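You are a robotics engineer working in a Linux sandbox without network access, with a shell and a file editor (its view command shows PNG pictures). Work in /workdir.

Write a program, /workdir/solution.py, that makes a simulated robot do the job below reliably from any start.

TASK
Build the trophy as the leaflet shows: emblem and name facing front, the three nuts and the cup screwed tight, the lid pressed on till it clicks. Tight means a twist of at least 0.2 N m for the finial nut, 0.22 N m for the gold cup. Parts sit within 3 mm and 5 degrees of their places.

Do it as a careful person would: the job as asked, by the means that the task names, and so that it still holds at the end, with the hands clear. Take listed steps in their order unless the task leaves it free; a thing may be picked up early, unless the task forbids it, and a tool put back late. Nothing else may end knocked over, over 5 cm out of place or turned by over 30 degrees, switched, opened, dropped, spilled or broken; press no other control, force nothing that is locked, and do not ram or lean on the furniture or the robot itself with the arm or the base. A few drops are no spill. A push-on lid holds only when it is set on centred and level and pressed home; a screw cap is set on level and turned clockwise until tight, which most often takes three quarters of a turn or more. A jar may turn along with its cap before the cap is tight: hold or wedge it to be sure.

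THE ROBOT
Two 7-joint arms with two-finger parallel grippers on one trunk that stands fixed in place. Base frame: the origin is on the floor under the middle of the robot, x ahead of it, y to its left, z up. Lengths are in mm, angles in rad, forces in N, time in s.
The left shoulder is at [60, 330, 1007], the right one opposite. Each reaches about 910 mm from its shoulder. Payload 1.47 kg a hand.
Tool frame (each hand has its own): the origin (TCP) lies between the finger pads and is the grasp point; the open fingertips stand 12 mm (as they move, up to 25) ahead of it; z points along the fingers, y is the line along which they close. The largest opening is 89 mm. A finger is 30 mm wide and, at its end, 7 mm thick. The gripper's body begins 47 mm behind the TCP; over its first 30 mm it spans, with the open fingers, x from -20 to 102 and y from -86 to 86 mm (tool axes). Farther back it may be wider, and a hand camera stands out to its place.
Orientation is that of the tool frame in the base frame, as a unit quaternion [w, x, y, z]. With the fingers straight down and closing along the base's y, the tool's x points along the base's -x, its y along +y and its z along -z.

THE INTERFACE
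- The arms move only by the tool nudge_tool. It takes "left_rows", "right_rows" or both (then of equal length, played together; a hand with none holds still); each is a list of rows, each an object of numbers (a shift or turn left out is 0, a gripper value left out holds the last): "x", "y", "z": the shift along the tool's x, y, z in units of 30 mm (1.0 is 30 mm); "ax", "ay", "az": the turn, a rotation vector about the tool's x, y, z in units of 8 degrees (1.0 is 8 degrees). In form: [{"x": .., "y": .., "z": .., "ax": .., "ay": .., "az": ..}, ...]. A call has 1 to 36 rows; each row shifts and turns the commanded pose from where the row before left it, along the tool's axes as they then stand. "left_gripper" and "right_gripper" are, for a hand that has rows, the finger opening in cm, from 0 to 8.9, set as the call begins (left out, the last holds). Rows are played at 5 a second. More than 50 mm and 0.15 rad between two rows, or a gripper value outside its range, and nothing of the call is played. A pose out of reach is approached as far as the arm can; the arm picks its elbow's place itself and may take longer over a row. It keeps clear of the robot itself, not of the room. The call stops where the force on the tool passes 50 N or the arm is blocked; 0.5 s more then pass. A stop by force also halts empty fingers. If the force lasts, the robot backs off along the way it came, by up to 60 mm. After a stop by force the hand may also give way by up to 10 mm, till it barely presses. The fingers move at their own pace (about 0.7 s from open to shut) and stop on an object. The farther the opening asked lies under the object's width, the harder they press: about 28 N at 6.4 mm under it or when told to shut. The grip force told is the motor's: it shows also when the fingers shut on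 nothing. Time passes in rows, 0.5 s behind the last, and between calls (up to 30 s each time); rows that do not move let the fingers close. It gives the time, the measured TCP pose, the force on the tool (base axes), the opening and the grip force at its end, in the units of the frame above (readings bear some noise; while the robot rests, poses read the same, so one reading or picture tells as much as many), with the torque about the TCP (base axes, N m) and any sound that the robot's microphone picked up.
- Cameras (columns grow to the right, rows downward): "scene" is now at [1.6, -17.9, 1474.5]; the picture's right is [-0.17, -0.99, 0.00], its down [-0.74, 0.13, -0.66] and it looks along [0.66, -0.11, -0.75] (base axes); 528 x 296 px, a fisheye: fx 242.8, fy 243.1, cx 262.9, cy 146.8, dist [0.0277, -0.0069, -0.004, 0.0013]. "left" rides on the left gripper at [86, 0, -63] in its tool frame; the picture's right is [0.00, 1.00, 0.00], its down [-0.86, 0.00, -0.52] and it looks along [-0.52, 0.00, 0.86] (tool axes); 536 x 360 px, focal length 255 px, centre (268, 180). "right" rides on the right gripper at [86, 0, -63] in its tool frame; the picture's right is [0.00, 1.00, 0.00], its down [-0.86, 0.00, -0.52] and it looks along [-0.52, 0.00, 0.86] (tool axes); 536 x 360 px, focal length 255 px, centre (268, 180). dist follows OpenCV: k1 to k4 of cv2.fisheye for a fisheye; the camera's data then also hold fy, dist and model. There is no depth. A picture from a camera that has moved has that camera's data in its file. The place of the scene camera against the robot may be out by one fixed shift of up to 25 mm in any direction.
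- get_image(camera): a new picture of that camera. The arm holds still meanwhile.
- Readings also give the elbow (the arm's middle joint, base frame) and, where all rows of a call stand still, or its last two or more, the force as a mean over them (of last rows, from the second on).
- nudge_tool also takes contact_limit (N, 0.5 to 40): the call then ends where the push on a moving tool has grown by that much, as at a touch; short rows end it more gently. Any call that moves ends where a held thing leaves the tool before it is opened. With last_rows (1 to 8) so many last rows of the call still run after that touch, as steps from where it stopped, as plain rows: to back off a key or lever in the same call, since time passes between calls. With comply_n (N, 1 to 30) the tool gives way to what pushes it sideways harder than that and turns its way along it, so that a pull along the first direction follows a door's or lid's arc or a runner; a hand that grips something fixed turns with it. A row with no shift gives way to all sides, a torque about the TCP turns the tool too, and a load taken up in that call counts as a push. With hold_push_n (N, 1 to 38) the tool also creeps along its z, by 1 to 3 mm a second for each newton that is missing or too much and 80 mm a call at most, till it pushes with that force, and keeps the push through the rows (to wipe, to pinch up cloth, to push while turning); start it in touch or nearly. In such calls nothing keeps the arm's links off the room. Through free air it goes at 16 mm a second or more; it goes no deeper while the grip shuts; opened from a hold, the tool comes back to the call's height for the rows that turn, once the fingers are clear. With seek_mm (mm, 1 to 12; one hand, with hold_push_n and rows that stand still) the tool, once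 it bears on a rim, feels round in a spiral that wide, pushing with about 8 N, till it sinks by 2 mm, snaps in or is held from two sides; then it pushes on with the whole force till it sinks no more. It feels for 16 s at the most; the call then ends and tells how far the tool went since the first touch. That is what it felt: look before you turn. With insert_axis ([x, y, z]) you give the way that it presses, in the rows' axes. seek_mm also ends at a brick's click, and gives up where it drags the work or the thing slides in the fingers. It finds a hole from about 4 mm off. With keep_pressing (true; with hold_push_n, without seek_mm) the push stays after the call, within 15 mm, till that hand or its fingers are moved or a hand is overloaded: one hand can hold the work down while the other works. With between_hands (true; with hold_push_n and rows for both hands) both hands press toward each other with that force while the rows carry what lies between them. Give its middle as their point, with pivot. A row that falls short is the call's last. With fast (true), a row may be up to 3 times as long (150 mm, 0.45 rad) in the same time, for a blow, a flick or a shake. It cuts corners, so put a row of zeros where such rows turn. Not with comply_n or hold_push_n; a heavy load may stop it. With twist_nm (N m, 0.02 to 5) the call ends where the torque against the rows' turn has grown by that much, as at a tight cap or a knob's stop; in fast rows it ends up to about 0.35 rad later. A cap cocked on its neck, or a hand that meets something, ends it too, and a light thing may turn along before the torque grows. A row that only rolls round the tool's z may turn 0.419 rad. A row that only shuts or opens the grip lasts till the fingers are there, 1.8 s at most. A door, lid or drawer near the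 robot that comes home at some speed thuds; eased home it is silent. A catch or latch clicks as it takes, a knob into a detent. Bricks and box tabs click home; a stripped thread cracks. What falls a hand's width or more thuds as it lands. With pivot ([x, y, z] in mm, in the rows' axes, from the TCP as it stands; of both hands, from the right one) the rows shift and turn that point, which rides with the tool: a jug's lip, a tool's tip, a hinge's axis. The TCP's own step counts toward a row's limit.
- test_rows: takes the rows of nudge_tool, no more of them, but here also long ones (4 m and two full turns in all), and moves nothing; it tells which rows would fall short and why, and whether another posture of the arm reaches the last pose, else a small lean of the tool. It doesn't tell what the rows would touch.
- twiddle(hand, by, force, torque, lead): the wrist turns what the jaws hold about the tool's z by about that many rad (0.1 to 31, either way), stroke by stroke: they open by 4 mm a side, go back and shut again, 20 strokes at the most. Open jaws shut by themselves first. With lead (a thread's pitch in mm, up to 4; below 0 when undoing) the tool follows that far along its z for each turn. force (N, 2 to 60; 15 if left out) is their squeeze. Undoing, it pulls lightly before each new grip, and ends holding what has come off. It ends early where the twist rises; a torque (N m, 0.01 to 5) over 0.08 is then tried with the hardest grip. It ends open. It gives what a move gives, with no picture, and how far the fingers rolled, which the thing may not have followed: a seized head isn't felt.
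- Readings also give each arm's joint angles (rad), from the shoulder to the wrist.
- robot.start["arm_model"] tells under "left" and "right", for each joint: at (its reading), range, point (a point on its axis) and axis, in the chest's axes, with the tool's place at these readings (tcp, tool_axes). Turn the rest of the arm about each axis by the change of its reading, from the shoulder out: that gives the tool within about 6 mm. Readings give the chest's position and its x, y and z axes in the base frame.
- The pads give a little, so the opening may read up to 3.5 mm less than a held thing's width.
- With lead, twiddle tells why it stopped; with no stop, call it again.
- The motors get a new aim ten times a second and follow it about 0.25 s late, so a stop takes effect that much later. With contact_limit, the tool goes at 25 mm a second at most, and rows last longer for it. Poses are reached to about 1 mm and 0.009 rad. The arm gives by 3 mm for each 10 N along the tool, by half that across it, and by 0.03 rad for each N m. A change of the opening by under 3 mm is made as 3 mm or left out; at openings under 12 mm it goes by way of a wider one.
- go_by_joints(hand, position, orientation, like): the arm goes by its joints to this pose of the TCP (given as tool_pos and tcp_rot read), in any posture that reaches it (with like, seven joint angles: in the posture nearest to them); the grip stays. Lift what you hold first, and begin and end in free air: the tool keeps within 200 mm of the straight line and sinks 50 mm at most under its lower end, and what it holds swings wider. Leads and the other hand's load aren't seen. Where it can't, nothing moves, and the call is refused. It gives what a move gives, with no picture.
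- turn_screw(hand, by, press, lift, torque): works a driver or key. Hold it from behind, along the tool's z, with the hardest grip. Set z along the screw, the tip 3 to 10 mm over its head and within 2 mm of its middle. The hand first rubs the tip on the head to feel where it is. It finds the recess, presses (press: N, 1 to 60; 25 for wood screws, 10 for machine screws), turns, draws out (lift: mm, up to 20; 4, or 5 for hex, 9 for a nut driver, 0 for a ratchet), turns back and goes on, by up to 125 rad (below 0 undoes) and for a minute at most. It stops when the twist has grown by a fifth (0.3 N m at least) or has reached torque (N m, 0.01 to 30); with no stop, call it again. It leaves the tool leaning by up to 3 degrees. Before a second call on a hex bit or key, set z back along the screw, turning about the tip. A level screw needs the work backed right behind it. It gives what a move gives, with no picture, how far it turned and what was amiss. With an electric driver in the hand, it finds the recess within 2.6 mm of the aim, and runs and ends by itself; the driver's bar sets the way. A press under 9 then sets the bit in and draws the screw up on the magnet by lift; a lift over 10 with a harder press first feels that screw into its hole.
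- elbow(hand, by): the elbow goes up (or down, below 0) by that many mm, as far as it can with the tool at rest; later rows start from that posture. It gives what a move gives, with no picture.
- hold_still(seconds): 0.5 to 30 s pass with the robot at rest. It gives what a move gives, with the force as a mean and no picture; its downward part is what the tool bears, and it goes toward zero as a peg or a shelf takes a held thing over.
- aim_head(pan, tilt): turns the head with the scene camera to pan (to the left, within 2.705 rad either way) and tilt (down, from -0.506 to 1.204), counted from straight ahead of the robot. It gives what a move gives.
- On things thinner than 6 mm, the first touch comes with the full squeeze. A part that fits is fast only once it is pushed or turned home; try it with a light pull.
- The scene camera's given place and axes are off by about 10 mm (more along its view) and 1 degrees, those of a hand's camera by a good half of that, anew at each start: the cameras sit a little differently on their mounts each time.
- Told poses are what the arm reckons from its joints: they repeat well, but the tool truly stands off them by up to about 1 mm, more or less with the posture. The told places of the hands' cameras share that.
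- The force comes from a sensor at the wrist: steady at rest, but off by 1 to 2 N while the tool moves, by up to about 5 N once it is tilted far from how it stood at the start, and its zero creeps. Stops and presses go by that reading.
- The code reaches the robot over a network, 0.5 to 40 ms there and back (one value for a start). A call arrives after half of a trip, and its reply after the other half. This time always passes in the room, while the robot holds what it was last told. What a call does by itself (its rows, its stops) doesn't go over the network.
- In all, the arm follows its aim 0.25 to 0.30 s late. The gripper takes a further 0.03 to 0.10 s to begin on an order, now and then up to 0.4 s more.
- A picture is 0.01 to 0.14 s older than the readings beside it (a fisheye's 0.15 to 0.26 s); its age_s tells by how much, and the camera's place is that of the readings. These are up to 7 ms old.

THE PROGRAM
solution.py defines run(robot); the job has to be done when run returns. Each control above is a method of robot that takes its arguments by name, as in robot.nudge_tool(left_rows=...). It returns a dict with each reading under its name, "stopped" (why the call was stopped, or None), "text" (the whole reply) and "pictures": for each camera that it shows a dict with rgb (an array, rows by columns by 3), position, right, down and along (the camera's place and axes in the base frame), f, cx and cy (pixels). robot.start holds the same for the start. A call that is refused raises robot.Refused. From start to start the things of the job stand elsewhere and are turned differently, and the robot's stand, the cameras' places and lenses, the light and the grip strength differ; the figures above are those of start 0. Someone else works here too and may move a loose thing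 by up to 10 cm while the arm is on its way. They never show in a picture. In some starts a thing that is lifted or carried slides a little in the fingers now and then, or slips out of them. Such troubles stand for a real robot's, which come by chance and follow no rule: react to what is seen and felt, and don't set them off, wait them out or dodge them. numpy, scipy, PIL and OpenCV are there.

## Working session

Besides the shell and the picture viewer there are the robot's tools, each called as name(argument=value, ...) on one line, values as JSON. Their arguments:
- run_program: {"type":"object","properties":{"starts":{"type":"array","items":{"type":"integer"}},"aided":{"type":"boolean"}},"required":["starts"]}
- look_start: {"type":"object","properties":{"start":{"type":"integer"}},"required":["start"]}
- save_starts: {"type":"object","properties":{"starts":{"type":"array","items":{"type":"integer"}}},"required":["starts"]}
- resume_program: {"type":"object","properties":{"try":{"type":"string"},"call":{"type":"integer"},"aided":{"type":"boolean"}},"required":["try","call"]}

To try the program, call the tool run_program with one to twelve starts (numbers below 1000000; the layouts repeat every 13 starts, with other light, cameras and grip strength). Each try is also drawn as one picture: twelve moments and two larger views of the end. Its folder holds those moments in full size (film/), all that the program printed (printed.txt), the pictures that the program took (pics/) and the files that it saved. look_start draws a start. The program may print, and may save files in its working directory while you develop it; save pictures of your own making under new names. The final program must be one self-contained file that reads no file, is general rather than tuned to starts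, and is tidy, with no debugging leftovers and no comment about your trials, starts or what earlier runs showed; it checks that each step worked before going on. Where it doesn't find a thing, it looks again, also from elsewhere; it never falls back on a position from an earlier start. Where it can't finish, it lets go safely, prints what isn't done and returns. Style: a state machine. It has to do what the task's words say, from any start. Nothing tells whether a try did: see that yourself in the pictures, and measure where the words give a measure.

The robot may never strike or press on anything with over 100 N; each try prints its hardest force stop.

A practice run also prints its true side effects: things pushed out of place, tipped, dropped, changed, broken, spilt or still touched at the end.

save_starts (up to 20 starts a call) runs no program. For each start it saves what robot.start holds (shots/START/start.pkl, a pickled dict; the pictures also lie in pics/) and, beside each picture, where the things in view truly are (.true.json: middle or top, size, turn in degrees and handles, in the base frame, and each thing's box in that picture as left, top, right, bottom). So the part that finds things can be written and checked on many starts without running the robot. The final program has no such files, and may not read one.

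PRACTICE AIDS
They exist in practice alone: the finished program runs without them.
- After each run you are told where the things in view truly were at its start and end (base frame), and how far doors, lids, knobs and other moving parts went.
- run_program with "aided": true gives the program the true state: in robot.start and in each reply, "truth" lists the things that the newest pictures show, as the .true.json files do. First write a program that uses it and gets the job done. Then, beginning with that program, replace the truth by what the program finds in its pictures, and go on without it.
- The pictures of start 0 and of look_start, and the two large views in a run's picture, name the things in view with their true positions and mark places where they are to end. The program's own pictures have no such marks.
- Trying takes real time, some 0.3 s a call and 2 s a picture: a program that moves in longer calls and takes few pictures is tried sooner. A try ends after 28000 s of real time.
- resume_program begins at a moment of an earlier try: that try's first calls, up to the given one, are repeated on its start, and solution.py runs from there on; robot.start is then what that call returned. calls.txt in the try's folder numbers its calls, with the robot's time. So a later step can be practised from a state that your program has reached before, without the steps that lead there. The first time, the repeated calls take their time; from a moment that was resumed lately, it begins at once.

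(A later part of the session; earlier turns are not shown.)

```bash
cd /workdir && ls && ls src my && wc -l src/* && cat my/build.sh my/dev.py
```

```text
my
pics
runs
shots
solution.py
src
start0
my:
build.sh
c.sh
cal0.pkl
calib0.py
cals.pkl
cr.py
cup.py
dev.py
dims.pkl
dims.py
dims2.py
dims3.py
dims4.py
drop.py
e30.py
e31.py
e32.py
ed.py
fake.py
fing.py
fing2.py
geo.py
h1.py
half.py
lib.py
lib0.py
meas.py
nut.py
pv.py
q.py
scenes.png
seg.py
show.py
src_v1
src_v2
src_v3
stock0.pkl
stock1.pkl
stock11.pkl
stock2.pkl
stock3.pkl
stock4.pkl
stock5.pkl
stock6.pkl
stock8.pkl
stock9.pkl
sum.sh
t1.py
t10.py
t11.py
t12.py
t13.py
t14.py
t15.py
t16.py
t17.py
t18.py
t2.py
t3.py
t4.py
t5.py
t6.py
t7.py
t8.py
t9.py
tr.py
v.png
v2.png
vs.py
vt.py
x1.py
x2.py
x3.py
x4.py
x5.py
x6.py
x7.py
x8.py
x9.py

src:
a_geom.py
b_parts.py
c_vision.py
d_arm.py
e_plan.py
f_job.py
   92 src/a_geom.py
  100 src/b_parts.py
  494 src/c_vision.py
  225 src/d_arm.py
  433 src/e_plan.py
  506 src/f_job.py
 1850 total
#!/bin/sh
cd /workdir; cat src/a_geom.py src/b_parts.py src/c_vision.py src/d_arm.py src/e_plan.py src/f_job.py "$@" > solution.py; python3 -c "import ast;ast.parse(open('/workdir/solution.py').read())"


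# ---------------------------------------------------------------- development only
import pickle, os, re, time, io
class Logged:
    def __init__(s, robot, n=0):
        s._r = robot; s.n = n; s.start = robot.start; s.Refused = robot.Refused; s.last = {k: v for k, v in robot.start.items() if k not in ('pictures', 'arm_model')}; s.f = open('log.txt', 'a'); s.truth = None
    def note(s, *a): print(*a, file=s.f, flush=True)
    def __getattr__(s, name):
        def call(**kw):
            try: r = getattr(s._r, name)(**kw)
            except s.Refused as e: s.n += 1; s.note(s.n, 'REFUSED', name, e); raise
            s.n += 1
            if name == 'get_image':
                pic = dict(r['pictures'][kw['camera']]); s.truth = r.get('truth')
                pickle.dump((pic, s.truth, s.last), open('p%04d_%s.pkl' % (s.n, kw['camera']), 'wb')); s.note(s.n, 'picture', kw['camera'])
            elif 'left_tool_pos' in r:
                s.last = {k: v for k, v in r.items() if k != 'pictures'}
                h = kw.get('hand') or ('left' if 'left_rows' in kw else 'right')
                o = {k: (len(v) if k.endswith('rows') else v if isinstance(v, (bool, str)) else np.round(v, 2).tolist()) for k, v in kw.items() if k not in ('hand', 'orientation', 'like', 'insert_axis')}
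                s.note(s.n, name[:2], h[0], ' '.join('%s=%s' % (k.replace(h + '_', '')[:5], v) for k, v in o.items()), '>', r[h + '_tool_pos'], 'F', r[h + '_force'], 'Mz', r[h + '_moment'][2], 'w', r[h + '_width'], 't', r['t'], words(r))
            return r
        return call
def words(r):
    t = ' '.join(l for l in r['text'].split('\n') if not re.match(r'(\w+ joints allow a turn about the tool.s z of|\w+_mean force|t|left_\w+|right_\w+|left_joint angles|right_joint angles|chest \w+|head pan, tilt|truth):', l))
    t = re.sub(r"stopped in row (\d+) \(\w+ hand\): the force on the tool changed by as much as was asked; the commanded pose now lies on the row's line, as far along as the tool got", r'TOUCH\1', t)
    return t.replace('; the commanded pose is now the measured one', '')[:300]
def _known():
    k = {n: v for n, v in globals().items() if isinstance(v, (type, Shape))}
    k.update({'step%d' % i: v for i, v in enumerate(STEPS)}); k.update({'grip ' + sh.name: v for sh, v in GRIPS.items()}); k.update({'shift ' + sh.name: v for sh, v in SHIFTING_GRIPS.items()})
    return k
def dump_state(b, state):
    ids = {id(v): n for n, v in _known().items() if not isinstance(v, type) or v.__module__ == __name__}; ids[id(b.robot)] = 'robot'
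    class P(pickle.Pickler):
        def persistent_id(s, o): return ids.get(id(o))
    with open('s%04d_%s.pkl' % (b.robot.n, state), 'wb') as f: P(f).dump((b.robot.n, state, b.__dict__))
def load_state(f, robot):
    k = _known(); k['robot'] = robot
    class U(pickle.Unpickler):
        def persistent_load(s, n): return k[n]
    return U(open(f, 'rb')).load()
LOG = [None]
_fit = fit
def fit(views, things, *a, **k):
    before = [t.pose for t in things]; out = _fit(views, things, *a, **k)
    import sys; who = sys._getframe(1).f_code.co_name
    if LOG[0] and who in ('locate', 'shows', 'check_hold') and len(views) == 1:
        t = things[0]; tr = [o for o in (LOG[0].truth or []) if np.linalg.norm(np.array(o['centre']) - t.middle) < 25]
        LOG[0].note('   ', who, t.shape.name, '%.2f/%d' % out[0], 'at', t.middle.round(1), 'yaw %.1f lean %.1f' % (t.pose.yaw, t.pose.lean), 'moved', (t.pose.p - before[0].p).round(1), [(o['centre'], o['yaw'], o['tilt']) for o in tr[:1]] or '')
    return out
STATES = 'ready take_stock inspect choose drag fetch set_down offer slot_in slide_on start_thread wind tighten press regrip lose recover park give_up'.split()
def desc(t): return '%s %s lean %.0f top>%.0f yaw %.0f' % (t.shape.name, t.middle.round(1), t.pose.lean, bearing(t.pose.R[:, 2]), t.pose.yaw)
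def near(p, d=25): return [(o['name'], o['centre'], o['yaw'], o['tilt']) for o in (LOG[0].truth or []) if np.linalg.norm(np.array(o['centre']) - p) < d][:1] or ''
_examine = examine
def examine(views, spot, shapes, known, table):
    t = _examine(views, spot, shapes, known, table)
    LOG[0].note('    examine', spot.round(), [s.name for s in shapes], '->', t and desc(t), near(t.middle if t else spot)); return t
def _wrap(name):
    f = getattr(Builder, name)
    def g(self):
        r = self.robot; p = self.plan
        if name in ('choose', 'recover', 'lose', 'offer', 'inspect', 'tighten', 'take_stock'): dump_state(self, name)
        if name in ('choose', 'take_stock') and (time.time() - T0 > LIMIT or r.troubles > TROUBLES): r.note('!! CAPPED'); print('CAPPED'); return None
        extra = ''
        if name == 'fetch':
            g_ = p.place @ p.hold.inverse
            extra = '%s %s | w %.1f az %.0f tilt %.0f -> %s' % (p.arm.name, desc(p.thing), p.grip.width, azimuth_of(p.tool), tilt_of(p.tool.R), p.step.name if p.step else '%s az %.0f tilt %.0f lean %.0f hold %s' % (p.place.p[:2].round(), azimuth_of(g_), tilt_of(g_.R), p.place.lean, p.hold(getattr(p.grip, 'centre', 0 * Z)).round(1)))
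        r.note('==', name, '[%d]' % len(self.bench.fitted), extra, '' if name not in ('choose',) else 'real %.0f' % (time.time() - T0))
        if name == 'choose' and HOOK: 
            alt = HOOK(self)
            if alt is not True: return alt
        try: nxt = f(self)
        except Trouble as e: r.troubles += 1; r.note('!! TROUBLE', e); raise
        if name == 'take_stock': r.note('   stock', self.bench.table, len(self.bench.loose), 'fallen', [desc(t) for t in self.bench.fallen()], 'missing', [k.name for k in self.bench.missing()])
        return nxt
    setattr(Builder, name, g)
for _n in STATES:
    if hasattr(Builder, _n): _wrap(_n)
T0 = time.time(); HOOK = None; RESUME = None; LIMIT = 7000; TROUBLES = 10
def run(robot):
    r = LOG[0] = Logged(robot); r.troubles = 0; b = Builder(r)
    if RESUME:
        r.n, name, d = load_state(RESUME, r); b.__dict__.update(d); b.ready = getattr(b, name)
    try: b.run()
    except Exception:
        import traceback; r.note('!! CRASH', traceback.format_exc()); raise
    r.note('END real %.0f cpu %.0f' % (time.time() - T0, time.process_time()))
```

```bash
cd /workdir && sed -n 1,520p src/f_job.py
```

```text
# ---------------------------------------------------------------- the job

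# Views for the left hand, as (place, azimuth, tilt); the right hand takes their mirror images.
SURVEY = [((720, 400, 1010), 5, 31), ((720, 140, 1010), -15, 25), ((640, 230, 930), -85, 12),
          ((640, 260, 930), 70, 12), ((780, 280, 930), 0, 34), ((690, 300, 930), 0, 0)]
SEARCH = [((620, 520, 960), 0, 10), ((770, 470, 950), 20, 34), ((590, 300, 960), 0, 0), ((590, 130, 950), -30, 0),
          ((760, 120, 950), -40, 34), ((580, 40, 930), -80, 10)]
HOPS = [(0, 0), (1.2, 0), (-1.2, 0), (0, 0), (0, 1.4), (0, -1.4), (1.2, 1.4), (1.2, -1.4), (-1.2, -1.4), (-1.2, 1.4),
        (2.4, 0), (-2.4, 0), (0, 3), (0, -3), (0, 4.6), (0, -4.6)]
PITCH = 1.25
CREEP = 1.2  # dragged sideways, the base lags: the pads creep along its frame
CUP_TWIST = 0.3  # N m; the task asks for 0.22
NUT_TWISTS = 0.3, 0.3, 0.25, 0.25, 0.22, 0.22  # it asks for 0.2; weak fingers slip on the nut before the higher ones
MOST_DETOURS = 50


class Builder:
    """The state machine: each state does one piece of the job, checks it, and returns the next state."""

    def __init__(self, robot):
        self.robot, self.bench = robot, Bench()
        self.arms = Arm(robot, 'left'), Arm(robot, 'right')
        self.arm = self.arms[0]  # the one at work; the other one rests
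        self.plan = None
        self.seated = self.fastened = False  # how far the present step's part has got
        self.located_by = None  # the arm whose camera last placed the base
        self.fresh = False  # nothing has been moved since the last survey
        self.detours = self.searches = 0

    def run(self):
        state = self.ready
        while state:
            try:
                state = state()
            except (Trouble, self.robot.Refused) as trouble:
                print('Setback:', trouble)
                self.detours += 1
                if isinstance(trouble, Slip):
                    state = self.lose
                else:
                    state = self.recover if self.detours <= MOST_DETOURS else self.give_up

    @property
    def step(self):
        return STEPS[len(self.bench.fitted)]

    # ------------------------------------------------------------ moving and looking

    def use(self, arm):
        if arm is not self.arm:
            self.travel(self.arm.rest)
            self.arm = arm
        return arm

    def travel(self, goal, opening=None):
        arm = self.arm
        if arm.contorted and not arm.load:
            self.straighten()
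        rise, rest = self.bench.route(arm, goal, opening or arm.opening)
        if opening and rise:
            arm.follow(rise)
            rise = []
        arm.follow(rise + rest, opening)

    def straighten(self):
        """Takes the arm up high and into its usual posture."""
        arm = self.arm
        arm.play([arm.within_reach(pose) for pose in arm.line(Pose((*arm.aim.p[:2], self.bench.table + 380), arm.aim.R), 25)])
        arm.go_by_joints(arm.rest.shifted(100 * Z))

    def look_from(self, pose):
        """A picture from this pose, or from as near above it as there is room."""
        obstacles = self.bench.obstacles()
        poses = (self.arm.within_reach(pose.shifted(lift * Z)) for lift in range(0, 300, 15))
        self.travel(next((p for p in poses if clearance(p, 89, obstacles) > 20), self.arm.rest), 89)
        return self.arm.look()

    def locate(self, extra=()):
        """Places the base anew, by a look from above it. Returns that view."""
        arm, bench = self.arm, self.bench
        base, *parts = bench.trophy + list(extra)
        top = max(thing.skin[:, 2].max() for thing in [base] + parts)
        view = self.look_from(Pose((*base.pose.p[:2], top + 60), pointing(arm.radial(base.pose.p), 17)))
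        guide = next((part for part in parts if part.shape is DECK), base)
        trial = Thing(guide.shape, guide.pose)
        above = [part for part in parts if part is not guide and part.middle[2] > guide.pose.p[2]]
        (share, seen), = fit([view], [trial], [freedom(x=5, y=5, rz=4 * (guide is base))], spans=(10, 6, 3, 2),
                             covers=bench.solids(above))
        if share < 0.45 or seen < 40:
            raise Trouble(f'the {guide.shape.name} is not where it was')
        if guide is base:
            base.pose = trial.pose
        else:
            shift = (trial.pose.p - base.pose.p) * (1, 1, 0)
            bench.deck_shift = shift / max(flat(shift), 1)
            base.pose = base.pose.shifted(shift - bench.deck_shift)
        self.located_by = arm
        return view

    def seek(self, spot):
        """Takes a close look at a spot from three sides; says whether one of the missing things is there."""
        bench = self.bench
        arm = self.use(min(self.arms, key=lambda a: flat(spot - a.shoulder) - 60 * (a is self.arm)))
        known = bench.trophy + self.on_seat() + bench.loose
        axes = [pointing(arm.radial(spot) + aside, tilt) for aside, tilt in ((-115, 0), (0, 8), (115, 0))]
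        if azimuth_of(arm.aim) > arm.radial(spot):
            axes.reverse()
        views = [self.look_from(Pose(spot - R @ (-13, 0, 100), R)) for R in axes]
        thing = examine(views, spot, bench.lacking(), known, bench.table)
        found = thing is not None and bench.add(thing)
        if not found:
            bench.dead_ends.append(spot)
        return found

    def check_zone(self, view, zone):
        if not self.fresh and strays(view, zone, self.bench.solids()):
            raise Trouble('something has been put in the way')

    def check_hold(self):
        """Looks whether a tall part has swung round in the fingers, and if so, takes over how it sits now."""
        arm, seen = self.arm, self.arm.held
        if seen.shape.height > 30 and seen.shape not in (DECK, LID):
            (share, _), = fit([arm.look()], [seen], [freedom(x=3, z=3, ry=4, axes=arm.pose.R)], spans=(10, 6, 3, 2))
            if share > 0.7 and np.linalg.norm(rotvec(seen.pose.R.T @ arm.held.pose.R)) > math.radians(5):
                arm.load.pose = arm.pose.inverse @ seen.pose
                return False
        return True

    def above_place(self):
        arm = self.arm
        return (arm.pose @ (arm.load.pose if arm.load else self.plan.hold)).p[2] - self.plan.place.p[2]

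    def over_place(self, height):
        """The tool's pose that holds the part at this height above its place."""
        return (self.plan.place @ self.arm.load.pose.inverse).shifted(height * Z)

    def find_slot(self, entry, drop):
        """Lets the held part down into a slot; where it meets the rim, it tries again a little to the side."""
        arm, rim = self.arm, entry
        for offset in HOPS:
            arm.settle(self.over_place(rim + 4).shifted(self.plan.place.R @ (*offset, 0)), within=0.4)
            arm.lower(rim + 4 - drop + 2 * (not drop), 4, 1)
            if self.above_place() < rim - 3.5:
                return True
            rim = max(rim, self.above_place())
            arm.nudge(4 * Z)
        return False

    def withstands_pull(self, weight, by):
        """Pulls lightly on the gripped part; says whether it is fast."""
        self.arm.nudge(by * Z)
        fast = self.arm.force[2] < weight - 2.5
        self.arm.nudge((-4 if fast else 2) * Z)
        return fast

    def let_go(self, opening, lift):
        arm = self.arm
        if arm.load:
            self.bench.last_held[arm.load.shape], arm.load = arm.held.pose, None
        arm.set_grip(opening)
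        arm.move(arm.within_reach(arm.aim.shifted(lift * Z)))

    # ------------------------------------------------------------ states: finding out what to do

    def ready(self):
        for arm in self.arms:
            arm.go_by_joints(arm.rest)
        return self.take_stock

    def take_stock(self):
        """Looks over the table with both hands' cameras, and from more places while something is missing."""
        bench, views = self.bench, []
        for stations in SURVEY, SEARCH:
            for arm in sorted(self.arms, key=lambda a: a is not self.arm):
                self.use(arm)
                views += [self.look_from(Pose((x, y * arm.side, z), pointing(azimuth * arm.side, tilt)))
                          for (x, y, z), azimuth, tilt in stations]
                if not arm.mount.known:
                    bench.table = calibrate([view for view in views if view.mount is arm.mount], bench.table) or bench.table
            if all(arm.mount.known for arm in self.arms):
                bench.review(views, self.on_seat())
            if bench.base and bench.lacking():
                spots = clues(views, bench.trophy + self.on_seat() + bench.loose, bench.resting_places())
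                for spot in sorted(spots, key=lambda s: sum(flat(s - other) < 20 for other in bench.dead_ends))[:4]:
                    if bench.lacking() and all(flat(spot - thing.middle) > 15 for thing in bench.fallen()):
                        self.seek(spot)
            if not bench.lacking():
                break
        if bench.base is None:
            raise Trouble('the base is not to be seen')
        self.fresh, self.located_by = True, None
        return self.inspect

    def on_seat(self):
        """The present step's part at its seat, if it has been left there."""
        return [Thing(self.step.shape, self.bench.seat(self.step, self.plan.place.yaw - self.bench.base.pose.yaw))
                ] if self.seated else []

    def inspect(self):
        """Looks at the trophy; a step counts as done when its part is seen at its seat."""
        bench = self.bench
        self.seated = self.seated and self.step.shape in bench.missing()
        if self.seated and not shows([self.locate(self.on_seat())], *self.on_seat(), least=1.15 - 0.15 * self.fastened):
            if not self.fresh:
                raise Trouble(f'the {self.step.name} is not to be seen at its seat')
            self.seated = self.fastened
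        if self.seated and not self.fastened and self.step.finish in ('screw', 'press'):
            return self.regrip
        if self.seated:
            print('Fitted:', self.step.name)
            bench.fitted.append(self.step)
        self.seated = self.fastened = False
        return self.choose if len(bench.fitted) < len(STEPS) else self.park

    def choose(self):
        """Decides what comes next: standing up what has fallen, making room, bringing the base near, or the next step."""
        bench, arms, step = self.bench, self.arms, self.step
        bench.passing = []
        if self.detours > MOST_DETOURS:
            return self.give_up
        for thing in bench.fallen():
            self.plan = plan_righting(bench, arms, thing) or plan_shift(bench, arms, bench.neighbours(thing))
            if self.plan:
                return self.fetch
        if not bench.base_placed:
            self.plan = plan_shift(bench, arms, bench.in_the_way())
            return self.fetch if self.plan else self.drag
        spares = [thing for thing in bench.spares(step.shape) if thing not in bench.fallen()]
        if not spares:
            self.searches += 1
            if self.searches > 3:
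                print(f'The {step.name} is not to be found, or cannot be taken where it lies.')
                return self.give_up
            return self.take_stock
        self.plan = (plan_step(bench, arms, step, spares) or plan_shift(bench, arms, spares)
                     or plan_righting(bench, arms, spares[0]) or plan_shift(bench, arms, bench.neighbours(spares[0])))
        if not self.plan:
            raise Trouble(f'there is no way to take the {step.name}')
        if self.plan.step and self.located_by is not self.use(self.plan.arm):
            self.locate()
        return self.fetch

    # ------------------------------------------------------------ states: handling

    def drag(self):
        """Draws the base to the work place by the frame of its slot."""
        arm, bench = self.use(self.arms[1]), self.bench
        self.check_zone(self.locate(), bench.sweep())
        base = bench.base
        tool = base.pose @ Pose((SLOT_X, 0, SLAB_TOP + 1 + fingertip(15)), pointing(-90))
        self.travel(tool.shifted(25 * Z), 32)
        if not shows([arm.look()], base):
            raise Trouble('the base has been moved')
        tool = base.pose @ Pose((SLOT_X, 0, SLAB_TOP + 1 + fingertip(15)), pointing(-90))
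        arm.move(tool.shifted(20 * Z))
        arm.lower(20, 6, 4)
        if arm.pose.p[2] > tool.p[2] + 3:
            raise Trouble('the fingers met something above the slot')
        arm.set_grip(5)
        if abs(arm.opening - 14) > 4:
            raise Trouble('the fingers missed the slot')
        hold = arm.pose.inverse @ base.pose
        goal = upright(base.pose.p + (WORK - base.pose.p) * (1, CREEP, 0)) @ hold.inverse
        self.fresh = False
        if arm.play(arm.line(goal, 6)):
            for _ in range(2):
                arm.nudge(np.clip(goal.p - arm.pose.p, -6, 6) * (1, 1, 0))
        arm.nudge(arm.pose.p - arm.aim.p)
        moved = arm.pose @ hold
        base.pose = upright(base.pose.p + (moved.p - base.pose.p) * (1, 1 / CREEP, 0), moved.yaw)
        self.let_go(32, 25)
        self.detours += 1
        self.locate()
        return self.choose

    def fetch(self):
        """Takes the planned thing off the table."""
        plan, bench = self.plan, self.bench
        arm, thing, grip = self.use(plan.arm), plan.thing, plan.grip
        self.travel(plan.tool.shifted(PICK_HOVER * Z), grip.opening)
        view = arm.look()
        if not bench.confirm([view], thing):
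            raise Trouble(f'the {thing.shape.name} is not where it was')
        self.check_zone(view, bench.zone(thing.middle, thing.shape.radius + 45))
        tool, self.fresh = plan.tool, False
        arm.move(tool.shifted(40 * Z))
        arm.lower(arm.pose.p[2] - tool.p[2], 5, 5)
        if arm.pose.p[2] > tool.p[2] + 3:
            raise Trouble(f'the fingers met something on their way down to the {thing.shape.name}')
        arm.set_grip(grip.width - 8)
        if abs(arm.opening - grip.width) > 2.8:
            raise Trouble(f'the fingers missed the {thing.shape.name}')
        hold = arm.pose.inverse @ plan.part
        arm.take(Thing(thing.shape, Pose((hold.p[0], plan.hold.p[1], hold.p[2]), plan.hold.R if grip.square else hold.R)))
        bench.forget(thing)
        arm.move(arm.aim.shifted(40 * Z))
        return self.offer if plan.step else self.set_down

    def set_down(self):
        """Puts the held part on the table, and looks how it has come to rest."""
        arm = self.arm
        self.detours += 1
        self.travel(self.over_place(PICK_HOVER))
        self.check_hold()
        arm.move(self.over_place(25))
        if not arm.lower(35, 4, 3) or self.above_place() > 12:
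            raise Trouble(f'the {arm.load.shape.name} did not come to rest')
        thing, = self.bench.passing = [arm.held]
        self.let_go(self.plan.grip.opening, PICK_HOVER)
        if not self.seek(thing.middle):
            raise Trouble(f'the {thing.shape.name} is not where it was set down')
        return self.choose

    def offer(self):
        """Brings the held part over its seat."""
        plan, step = self.plan, self.plan.step
        plan.place = self.bench.seat(step, min(step.yaws, key=lambda yaw: abs(wrap(
            yaw + self.bench.base.pose.yaw - plan.place.yaw))))
        self.travel(self.over_place(step.entry + SEAT_HOVER))
        if not self.check_hold():
            raise Trouble(f'the {step.name} has slid in the fingers')
        self.arm.settle(self.over_place(step.entry + 8))
        return {'slot': self.slot_in, 'slide': self.slide_on, 'screw': self.start_thread, 'press': self.press}[step.finish]

    def leave_on_seat(self):
        step, grip = self.plan.step, self.plan.grip
        self.seated = self.fastened = True
        self.let_go(grip.width + grip.play, step.entry + SEAT_HOVER - self.above_place())
        return self.inspect

    def slot_in(self):
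        step = self.plan.step
        if not self.find_slot(step.entry, step.drop):
            raise Trouble(f'the {step.name} does not go into its slot')
        return self.leave_on_seat

    def slide_on(self):
        """Lets the part down over its rod, feeling for the way where it meets the rod's end."""
        arm, step = self.arm, self.plan.step
        if arm.lower(16, 5, 1.5):
            arm.play([arm.aim], hold_push_n=8, seek_mm=4, insert_axis=(arm.aim.R.T @ -Z).tolist())
        if self.above_place() > step.entry - 5:
            raise Trouble(f'the {step.name} does not go on')
        for _ in range(4):
            before = self.above_place()
            if before < step.drop + 2:
                break
            arm.nudge(0.3 * arm.force * (1, 1, 0) + 1.5 * Z)
            arm.lower(before - step.drop + 1.5 + 2 * (not step.drop), 6, 3)
            if self.above_place() > before - 1:
                break
        return self.leave_on_seat

    def start_thread(self):
        """Sets the part on its thread and turns it till a light pull shows that the thread has taken."""
        arm, step = self.arm, self.plan.step
        for offset in [(0, 0)] + [2.2 * turn(Z, angle)[:2, 0] for angle in (0, 180, 90, 270)]:
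            if flat(offset):
                arm.settle(self.over_place(step.entry + 8).shifted((*offset, 0)))
            weight = arm.force[2]
            arm.lower(17, 4, 1)
            arm.nudge(-1.5 * Z)
            stroke = min(azimuth_of(arm.aim) - arm.azimuths(arm.aim.p)[0], 280)
            arm.spin(-stroke, stroke / 360 * PITCH)
            if self.withstands_pull(weight, 5.5):
                arm.load, self.seated = None, True
                return self.wind
            arm.spin(stroke)
        raise Trouble(f'the thread of the {step.name} does not take')

    def wind(self):
        """Runs the part down its thread, stroke by stroke, till the twist rises."""
        arm, step, grip = self.arm, self.plan.step, self.plan.grip
        for _ in range(14):
            start = arm.aim
            if step.shape is CUP:  # the fingers go back over its handles
                stroke, up = 180, start.shifted(22 * Z)
                back = [Pose(up.p, turn(Z, angle) @ up.R) for angle in np.linspace(0, stroke, 9)]
                arm.play([start] * 3 + back + [back[-1].shifted(-22 * Z)], grip.width + grip.play)
            else:
                stroke = arm.azimuths(start.p)[1] - 4 - azimuth_of(start)
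                arm.spin(stroke, grip=grip.width + 8)
            if not arm.spin(-stroke, stroke / 360 * PITCH, grip.width - 20, twist_nm=0.13):
                break
        return self.tighten

    def tighten(self):
        """Turns the part on till the wrist feels the twist that is asked for, and checks that it is down."""
        arm, step, grip = self.arm, self.plan.step, self.plan.grip
        if step.shape is CUP:
            arm.set_grip(grip.width + 8)
            zero = arm.moment[2]
            arm.set_grip(grip.width - 20)
            start = arm.aim
            arm.play([Pose(start.p, turn(Z, -angle) @ start.R) for angle in range(3, 70, 3)], twist_nm=0.1)
            for _ in range(30):
                self.fastened = arm.moment[2] - zero >= CUP_TWIST
                if self.fastened:
                    break
                arm.spin(-1.5)
        else:
            for twist in NUT_TWISTS:
                arm.twiddle(by=1, force=25, torque=twist, lead=PITCH)
                self.fastened = 'torque asked for' in arm.stopped
                if self.fastened:
                    break
        height = self.above_place()
        self.let_go(grip.width + grip.play, step.entry + SEAT_HOVER)
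        if not self.fastened or height > 4:
            self.fastened = False
            raise Trouble(f'the {step.name} is not screwed down tight')
        return self.inspect

    def press(self):
        """Sets the lid on and presses it straight down till it clicks."""
        arm = self.arm
        weight = arm.force * 1
        arm.lower(17, 5, 1)
        touch = arm.aim
        while not self.fastened and arm.force[2] - weight[2] < 40 and touch.p[2] - arm.aim.p[2] < 45:
            arm.nudge(0.3 * (arm.force - weight) * (1, 1, 0) - 4 * Z)
            self.fastened = 'snap' in arm.text or 'click' in arm.text
        arm.play(arm.line(Pose((*touch.p[:2], arm.pose.p[2]), touch.R), 12))
        if not self.fastened:
            raise Trouble('the lid does not click')
        return self.leave_on_seat

    def regrip(self):
        """Takes hold again of a part that sits at its seat and is not yet fastened; a loose one is set on anew."""
        plan = self.plan
        arm, grip = self.use(plan.arm), plan.grip
        part, = self.on_seat()
        azimuth = -120
        if part.shape is CUP:
            view = self.locate([part])
            turned = [Thing(CUP, upright(part.pose.p, yaw)) for yaw in range(0, 180, 5)]
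            yaw = max(turned, key=lambda cup: coverage(cup, {view: view.hidden()})).pose.yaw
            azimuth = wrap(yaw + 90 + 30, 180) - 30
        tool = arm.within_reach(grip.tool(part.pose.shifted(2 * Z), azimuth, 0))
        if part.shape is LID:
            tool = (plan.place @ plan.hold.inverse).shifted(2 * Z)
        self.travel(tool.shifted(20 * Z), grip.width + grip.play)
        self.fresh = False
        if arm.lower(20, 5, 4):
            raise Trouble(f'the fingers do not get down beside the {plan.step.name}')
        weight = arm.force[2]
        arm.set_grip(grip.width - 8)
        self.seated = abs(arm.opening - grip.width) < 4
        if not self.seated:
            raise Trouble(f'the {plan.step.name} is not at its seat')
        if self.withstands_pull(weight, 4):
            return self.leave_on_seat if part.shape is LID else self.wind
        arm.take(Thing(part.shape, plan.hold))
        self.seated = False
        raise Trouble(f'the {plan.step.name} lay loose on its seat')

    # ------------------------------------------------------------ states: mending and ending

    def lose(self):
        """Opens the hand that a part has slipped from. Just over its seat, the part may have dropped onto that."""
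        plan = self.plan
        self.seated = bool(plan.step) and flat(self.arm.held.pose.p - plan.place.p) < 15
        self.let_go(plan.grip.width + plan.grip.play, 10)
        return self.take_stock

    def recover(self):
        """Takes a held part back to where it was; with empty hands, looks at everything anew."""
        arm, bench, plan = self.arm, self.bench, self.plan
        if plan:
            bench.failures.append(plan.stance)
        if arm.load:
            if flat(arm.held.pose.p - plan.place.p) < 30:
                clear = plan.step.entry + SEAT_HOVER if plan.step else PICK_HOVER
                arm.move(arm.aim.shifted(max(clear - self.above_place(), 0) * Z))
            if arm.contorted:
                self.straighten()
            tried = flat(plan.place.p - plan.part.p) < 1
            plan.place = tried and spot_for(bench, self.arms, plan) or plan.part
            plan.step, self.located_by = None, None
            return self.set_down
        arm.set_grip(max(arm.opening + 10, plan.grip.width + plan.grip.play if plan else 0))
        if plan:
            bench.doubt(plan.thing)
        return self.take_stock

    def park(self):
        self.travel(self.arm.rest)
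        print('The trophy is built.')

    def give_up(self):
        """Lets go where nothing falls far, and tells what is left."""
        arm = self.arm
        print('Not done:', ', '.join(step.name for step in STEPS[len(self.bench.fitted):]))
        try:
            if arm.load:
                arm.lower(arm.held.pose.p[2] - self.bench.table + 5, 4, 5)
                self.let_go(arm.opening + 12, PICK_HOVER)
            self.travel(arm.rest)
        except (Trouble, self.robot.Refused) as trouble:
            print('The hand stays where it is:', trouble)


def run(robot):
    Builder(robot).run()
```

```bash
cd /workdir && cat src/a_geom.py src/b_parts.py src/d_arm.py
```

```text
import functools
import itertools
import math

import cv2
import numpy as np
from scipy import ndimage
from scipy.optimize import least_squares
from scipy.spatial import ConvexHull, cKDTree
from scipy.spatial.transform import Rotation

X, Y, Z = np.eye(3)


# ---------------------------------------------------------------- geometry

def turn(axis, degrees):
    return Rotation.from_rotvec(np.radians(degrees) * np.asarray(axis, float)).as_matrix()


def rotvec(R):
    return Rotation.from_matrix(R).as_rotvec()


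def wrap(degrees, period=360):
    return (degrees + period / 2) % period - period / 2


def bearing(v):
    return math.degrees(math.atan2(v[1], v[0]))


def flat(v):
    return math.hypot(v[0], v[1])


class Pose:
    """A rigid frame: origin p (mm) and axes R. Calling it maps local points outward."""

    def __init__(self, p=(0, 0, 0), R=np.eye(3)):
        self.p, self.R = np.array(p, float), np.array(R, float)

    def __call__(self, points):
        return np.asarray(points, float) @ self.R.T + self.p

    def __matmul__(self, other):
        return Pose(self(other.p), self.R @ other.R)

    @property
    def inverse(self):
        return Pose(-self.p @ self.R, self.R.T)

    @property
    def yaw(self):
        return bearing(self.R[:, 0])

    @property
    def lean(self):
        return math.degrees(math.acos(np.clip(self.R[2, 2], -1, 1)))

    def shifted(self, by):
        return Pose(self.p + by, self.R)

    def twisted(self, shift, spin, about):
        """Moved by a shift and a rotation vector about a point."""
        Q = Rotation.from_rotvec(spin).as_matrix()
        return Pose(about + Q @ (self.p - about) + shift, Q @ self.R)


def upright(p, yaw=0):
    return Pose(p, turn(Z, yaw))


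def lathe(*profile, at=(0, 0, 0), sides=40):
    """Points of a solid of revolution, from (radius, height) pairs."""
    a = np.linspace(0, 2 * np.pi, sides, endpoint=False)
    return np.vstack([np.c_[r * np.cos(a), r * np.sin(a), np.full(sides, float(z))] for r, z in profile]) + at


def box(xs, ys, zs):
    return np.array(list(itertools.product(xs, ys, zs)), float)


def skin(points, spacing=4):
    """Points spread over the surface of the points' convex hull."""
    spread = [points]
    for corners in points[ConvexHull(points).simplices]:
        n = math.ceil(np.linalg.norm(corners - np.roll(corners, 1, 0), axis=1).max() / spacing)
        i, j = np.triu_indices(n + 1)
        spread.append(np.c_[i, j - i, n - j] @ corners / n)
    spread = np.vstack(spread)
    return spread[np.unique(np.round(spread / spacing), axis=0, return_index=True)[1]]


# ---------------------------------------------------------------- the parts

class Shape:
    """A kind of thing: convex solids and flat holes, each with its tint.

    Its origin is the middle of its underside; x points to the rear of the trophy.
    The first `marks` solids make the blob of colour by which it is found.
    `period` is the turn (degrees) after which it looks the same, 0 if it is round.
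    `face` is the blue print on its front, if it has one; `reversible` tells that it looks the same upside down.
    """

    def __init__(self, name, solids, holes=(), period=0, marks=None, face=None, reversible=False):
        self.name, self.solids, self.holes, self.period = name, list(solids), list(holes), period
        self.face, self.reversible = face, reversible
        self.marks = [points for _, points in self.solids[:marks]]
        self.tint = self.solids[0][0]
        self.tints = {tint for tint, _ in self.solids if tint} | ({'blue'} if face is not None else set())
        self.points = np.vstack([points for _, points in self.solids])
        self.height = self.points[:, 2].max()
        self.radius = np.hypot(*self.points[:, :2].T).max()

    def skin(self):
        return np.vstack([skin(points) for _, points in self.solids])


class Thing:
    """A shape at a place."""

    def __init__(self, shape, pose):
        self.shape, self.pose = shape, pose

    @property
    def middle(self):
        return self.pose(Z * self.shape.height / 2)

    @property
    def skin(self):
        return self.pose(self.shape.skin)

    @property
    def solids(self):
        return [self.pose(points) for _, points in self.shape.solids]

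    @property
    def bottom(self):
        return self.pose(self.shape.points)[:, 2].min()

    def flipped(self, axis):
        """The thing after half a turn about one of its own axes."""
        return Thing(self.shape, self.pose.twisted(0, np.pi * self.pose.R @ axis, self.middle))


def laid(shape, spot, R):
    """The pose in which a shape with these axes touches the table at a spot."""
    return Pose(spot - R @ (Z * shape.height / 2) * (1, 1, 0) - (shape.points @ R[2]).min() * Z, R)


def tube(name, tint, *profile):
    height = profile[-1][1]
    return Shape(name, [(tint, lathe(*profile))], [('dark', lathe((4.7, height))), ('dark', lathe((4.7, 0)))],
                 reversible=len(profile) == 2)


SLAB_TOP, ROD_TOP, SLOT_X = 29, 141, -74.3
RODS = [turn(Z, a) @ (58 * X) for a in (0, -120, 120)]  # rear, right, left

BASE = Shape('base', [('gold', box((-16.5, 16.5), (-16.5, 16.5), (SLAB_TOP, 36.5))),
                      ('gold', box((SLOT_X - 7.8, SLOT_X + 7.8), (-45.7, 45.7), (SLAB_TOP, 36.5))),
                      ('dark', box((-88, 82), (-80.6, 80.6), (3, SLAB_TOP)))]
             + [(None, lathe((4, SLAB_TOP), (4, ROD_TOP), at=rod, sides=12)) for rod in RODS], period=360, marks=1)
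DECK = Shape('deck', [('gold', lathe((17.4, 9.5), (17.4, 24.5))), ('dark', lathe((79.6, 0), (79.6, 9.5), sides=72)),
                      (None, lathe((4, 24.5), (4, 68), sides=12))],
             [('dark', lathe((5.3, 9.5), at=rod)) for rod in RODS], period=120, marks=1)
RING = tube('ring', 'gold', (17.9, 0), (17.9, 11.7))
BLUE_COLUMN = tube('blue column', 'blue', (13.5, 0), (13.5, 69.8))
GREEN_COLUMN = tube('green column', 'green', (13.5, 0), (13.5, 69.8))
STEM = tube('stem', 'blue', (15.4, 0), (15.4, 5), (11.6, 25.8))
COLLAR = tube('collar', 'green', (15.2, 0), (15.2, 9.7))
NUT = Shape('nut', [('gold', lathe((13.1, 0), (13.1, 12.2), (2, 26)))])
LID = Shape('lid', [('gold', lathe((30.2, 4.8), (30.2, 8), (10, 18))), ('gold', lathe((7.3, 18), (7.3, 32), (4, 37))),
                    ('gold', lathe((26, 0), (26, 4.8)))])
HANDLE = (25, 25), (40, 31), (52, 47), (52, 54), (47, 62.5), (30, 60)
CUP = Shape('cup', [('gold', lathe((14, 15), (26, 32), (29, 44), (30.5, 66))), ('gold', lathe((16, 0), (11, 15)))]
            + [('gold', np.array([(x, s * r, z) for x in (-2.5, 2.5) for r, z in HANDLE])) for s in (1, -1)], period=180)
MEDALLION = Shape('medallion', [('gold', lathe((21, -4.5), (21, 4.5))[:, [2, 0, 1]] + 35.7 * Z),
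                                ('gold', box((-11, 11), (-11, 11), (0, 15)))],
                  period=180, face=lathe((16, -4.5))[:, [2, 0, 1]] + 35.7 * Z)
PLATE = Shape('name plate', [('inked', box((-2, 2), (-40, 40), (0, 34)))], period=180, face=box([-2], (-35, 35), (10, 29)),
              reversible=True)
HOLDER = Shape('plate holder', [('gold', box((-19, 19), (-51, 51), (0, 6))), ('gold', box((-7, 7), (-45, 45), (6, 15)))],
               period=180)
FULL_HOLDER = Shape('name plate in its holder', HOLDER.solids + [('gold', PLATE.points + 6 * Z)], period=180)

KIT = {BASE: 1, HOLDER: 1, PLATE: 1, MEDALLION: 1, RING: 6, GREEN_COLUMN: 1, BLUE_COLUMN: 2, DECK: 1, NUT: 3,
       STEM: 1, COLLAR: 1, CUP: 1, LID: 1}
LANDMARKS = RING, GREEN_COLUMN, BLUE_COLUMN, NUT, STEM, COLLAR, LID
LAID_OUT = BASE, FULL_HOLDER, MEDALLION, DECK, CUP, *LANDMARKS  # as the things stand at first


# ---------------------------------------------------------------- the arms

class Trouble(Exception):
    """A step went wrong, in a way that a fresh look and another try may mend."""


class Slip(Trouble):
    """The held part has left the fingers."""


def pointing(azimuth, tilt=0):
    """Tool axes: fingers down, the camera toward the azimuth, the fingertips swung toward it by the tilt."""
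    return turn(Z, azimuth) @ turn(Y, -tilt) @ np.diag([1.0, -1, -1])


def azimuth_of(pose):
    return wrap(bearing(pose.R[:, 1]) + 90)


def tilt_of(R):
    return math.degrees(math.atan2(R[2, 0], -R[2, 2]))


def between(a, b, share):
    """A pose on the way from a to b; the wrist never rolls through the back, where its joint ends."""
    first, last = azimuth_of(a), azimuth_of(b)
    A, B = turn(Z, -first) @ a.R, turn(Z, -last) @ b.R
    rest = A @ Rotation.from_rotvec(share * rotvec(A.T @ B)).as_matrix()
    return Pose(a.p + share * (b.p - a.p), turn(Z, first + share * (last - first)) @ rest)


def hand_boxes(opening):
    """The hand as boxes in the tool's frame (middles, half sizes); y counts as its absolute value."""
    half, tip = opening / 2, fingertip(opening)
    spans = np.array([[(-16, 16), (half, half + 8), (tip - 15, tip)],
                      [(-16, 16), (half, half + 14), (tip - 38, tip - 15)],
                      [(-16, 16), (half, half + 26), (tip - 52, tip - 38)],
                      [(-16, 16), (half, half + 38), (tip - 60, tip - 52)],
                      [(-15, 15), (half, half + 44), (tip - 66, tip - 60)],
                      [(-15, 15), (half, half + 50), (tip - 100, tip - 66)],
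                      [(-20, 20), (-53, 53), (-77, -47)],
                      [(20, 106), (-16, 16), (-100, -47)],
                      [(-40, 40), (-53, 53), (-300, -77)]])
    return spans.mean(2), np.diff(spans, axis=2)[..., 0] / 2


def clearance(tool, opening, points):
    """The least distance from the hand to the points."""
    local = tool.inverse(points)
    local = local[(abs(local[:, :2]) < 135).all(1) & (local[:, 2] < 55)]
    local[:, 1] = abs(local[:, 1])
    middles, halves = hand_boxes(opening)
    beyond = abs(local[:, None] - middles) - halves
    distances = np.linalg.norm(np.maximum(beyond, 0), axis=2) + np.minimum(beyond.max(2), 0)
    return distances.min(initial=25)


def underhang(R, opening):
    """How far the hand, with these axes, reaches below its TCP; behind the fingertips, with some to spare."""
    middles, halves = hand_boxes(opening)
    lows = middles[:, 0] * R[2, 0] + middles[:, 2] * R[2, 2] - middles[:, 1] * abs(R[2, 1]) - halves @ abs(R[2])
    return -min(lows[0], lows[2:].min() - 4)


class Arm:
    """One arm: its readings, the pose it was last told, its camera and what it holds."""

    POSTURE = [0, 0.2, 0, 1.7, 0, 1.2, 0]
    UPPER, FORE, SPAN = 297.6, 351.2, 638  # the two long links, and the most that the wrist gets from the shoulder

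    def __init__(self, robot, name):
        self.robot, self.name, self.side = robot, name, 1 if name == 'left' else -1
        self.shoulder = np.array([60, 330 * self.side, 1007])
        self.rest = Pose((590, 520 * self.side, 1020), pointing(0))
        self.mount = Mount()
        self.load = None  # the held thing, with its pose in the tool's frame
        self.gripped = 0  # the opening on it
        self.read(robot.start)
        self.aim = self.pose

    def read(self, reply):
        w, x, y, z = reply[self.name + '_tcp_rot']
        self.pose = Pose(reply[self.name + '_tool_pos'], Rotation.from_quat([x, y, z, w]).as_matrix())
        self.opening, self.joints = reply[self.name + '_width'], reply[self.name + '_joint angles']
        self.force, self.moment = np.array(reply[self.name + '_force']), np.array(reply[self.name + '_moment'])
        self.stopped, self.text = reply['stopped'] or '', reply['text']

    def look(self):
        return View(self.robot.get_image(camera=self.name)['pictures'][self.name], self.mount, self.pose, self.opening)

    def take(self, load):
        self.load, self.gripped = load, self.opening

    @property
    def held(self):
        return Thing(self.load.shape, self.pose @ self.load.pose)

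    @property
    def contorted(self):
        return abs(self.joints[2]) > 1.1 or abs(self.joints[4]) > 2 or self.joints[5] < 0.05

    def wrist(self, pose):
        """Where the wrist stands from the shoulder, for a pose of the tool."""
        along, out = pose.R[:, 2], (pose.p - self.shoulder) * (1, 1, 0)
        across = out - (out @ along) * along
        return pose.p - 246.6 * along - 76 * across / np.linalg.norm(across) - self.shoulder

    def room(self, pose, opening, points):
        """The least distance from the hand or the wrist to the points."""
        to_wrist = np.linalg.norm(points - self.shoulder - self.wrist(pose), axis=1).min()
        return min(clearance(pose, opening, points), to_wrist - 75)

    def radial(self, point):
        return bearing(point - self.shoulder)

    def azimuths(self, point):
        """The least and the greatest azimuth to which the wrist rolls at a point."""
        return max(self.radial(point) - 148, -167), min(self.radial(point) + 148, 167)

    def underside(self, pose):
        """The direction, square to the forearm, in which the wrist usually bends."""
        wrist = self.wrist(pose)
        span = np.linalg.norm(wrist)
        drop = math.acos(np.clip((self.FORE ** 2 + span ** 2 - self.UPPER ** 2) / (2 * self.FORE * span), -1, 1))
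        drop += math.radians(12.75) - math.atan2(wrist[2], flat(wrist))
        return -math.sin(drop) * wrist * (1, 1, 0) / flat(wrist) - math.cos(drop) * Z

    def spare_bend(self, pose):
        """By how many degrees the wrist stays clear of the straight line, where it would flip."""
        return math.degrees(math.asin(np.clip(pose.R[:, 2] @ self.underside(pose), -1, 1))) - 8

    def slack(self, pose):
        """How far (mm) a pose lies inside the arm's reach."""
        least, most = self.azimuths(pose.p)
        if not least <= azimuth_of(pose) <= most:
            return -1
        return min(self.SPAN - np.linalg.norm(self.wrist(pose)), 3 * self.spare_bend(pose))

    def within_reach(self, pose):
        """The pose, bent down and drawn toward the shoulder as far as it has to be."""
        for _ in range(2):
            axis = np.cross(pose.R[:, 2], self.underside(pose))
            pose = Pose(pose.p, turn(axis / np.linalg.norm(axis), max(-self.spare_bend(pose), 0)) @ pose.R)
        wrist = self.wrist(pose)
        excess = flat(wrist) - math.sqrt(max(self.SPAN ** 2 - wrist[2] ** 2, 0))
        return pose.shifted(-max(excess, 0) * wrist * (1, 1, 0) / flat(wrist))

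    def play(self, poses, grip=None, **options):
        """Plays one row for each pose; says whether all were played."""
        if grip is not None:
            options[self.name + '_gripper'] = float(np.clip(grip, 0, 89)) / 10
        for first in range(0, len(poses), 36):
            rows = []
            for pose in poses[first:first + 36]:
                step = self.aim.inverse @ pose
                values = (*step.p / 30, *rotvec(step.R) / math.radians(8))
                rows.append(dict(zip(('x', 'y', 'z', 'ax', 'ay', 'az'), map(float, values))))
                self.aim = pose
            self.read(self.robot.nudge_tool(**{self.name + '_rows': rows}, **options))
            if "on the row's line" in self.stopped:
                self.aim = Pose((*self.aim.p[:2], self.pose.p[2]), self.aim.R)
            elif self.stopped or 'hold_push_n' in options:
                self.aim = self.pose
            if self.load and abs(self.opening - self.gripped) > 3.5:
                raise Slip(f'the {self.load.shape.name} left the fingers')
            if self.stopped:
                return False
        return True

    def line(self, goal, step, start=None, degrees=7.5):
        """Poses from the start to the goal, at most a step (mm) and so many degrees apart."""
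        start = start or self.aim
        swing = abs(azimuth_of(goal) - azimuth_of(start))
        bend = math.degrees(np.linalg.norm(rotvec(between(start, goal, 0.01).R.T @ start.R))) * 100
        count = math.ceil(max(np.linalg.norm(goal.p - start.p) / step, max(swing, bend) / degrees, 1))
        return [between(start, goal, (i + 1) / count) for i in range(count)]

    def follow(self, poses, grip=None):
        """Goes through free air."""
        rows = [row for a, b in zip([self.aim] + poses, poses) for row in self.line(b, 45, a, 8.4)]
        played = self.play(rows, grip)
        off = np.linalg.norm(self.pose.p - self.aim.p) + 100 * np.linalg.norm(rotvec(self.aim.R.T @ self.pose.R))
        if not played or off > 12:
            raise Trouble(f'the {self.name} arm did not get where it was sent: {self.stopped or "out of reach"}')
        self.aim = between(self.aim, self.pose, 0.3)

    def move(self, goal, step=15):
        self.follow(self.line(goal, step))

    def settle(self, goal, within=0.6):
        """Goes to a pose nearby and takes out what the joints' friction leaves over."""
        self.move(goal, step=12)
        for _ in range(3):
            miss, skew = goal.p - self.pose.p, rotvec(goal.R @ self.pose.R.T)
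            if flat(miss) < within and np.linalg.norm(skew) < 0.01:
                break
            self.play([self.aim.twisted(0.7 * miss, 0.5 * skew, self.aim.p)])

    def lower(self, by, force, step=2.5):
        """Goes straight down till it has gone so far or meets the force; says whether it met it."""
        return not self.play(self.line(self.aim.shifted(-by * Z), step), contact_limit=force)

    def nudge(self, by):
        self.play([self.aim.shifted(by)])

    def spin(self, degrees, sink=0, grip=None, **options):
        """Rolls the upright hand, once its fingers are at the new opening; says whether it rolled all the way."""
        start, shares = self.aim, np.linspace(0, 1, math.ceil(abs(degrees) / 23.5) + 1)[1:]
        poses = [Pose(start.p - share * sink * Z, turn(Z, share * degrees) @ start.R) for share in shares]
        return self.play([start] * (0 if grip is None else 3) + poses, grip, **options)

        self.play([self.aim], opening)

    def twiddle(self, **options):
        self.read(self.robot.twiddle(hand=self.name, **options))
        self.aim = self.pose

    def go_by_joints(self, pose):
        x, y, z, w = map(float, Rotation.from_matrix(pose.R).as_quat())
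        self.read(self.robot.go_by_joints(hand=self.name, position=pose.p.tolist(), orientation=[w, x, y, z],
                                          like=self.POSTURE))
        self.aim = self.pose
```

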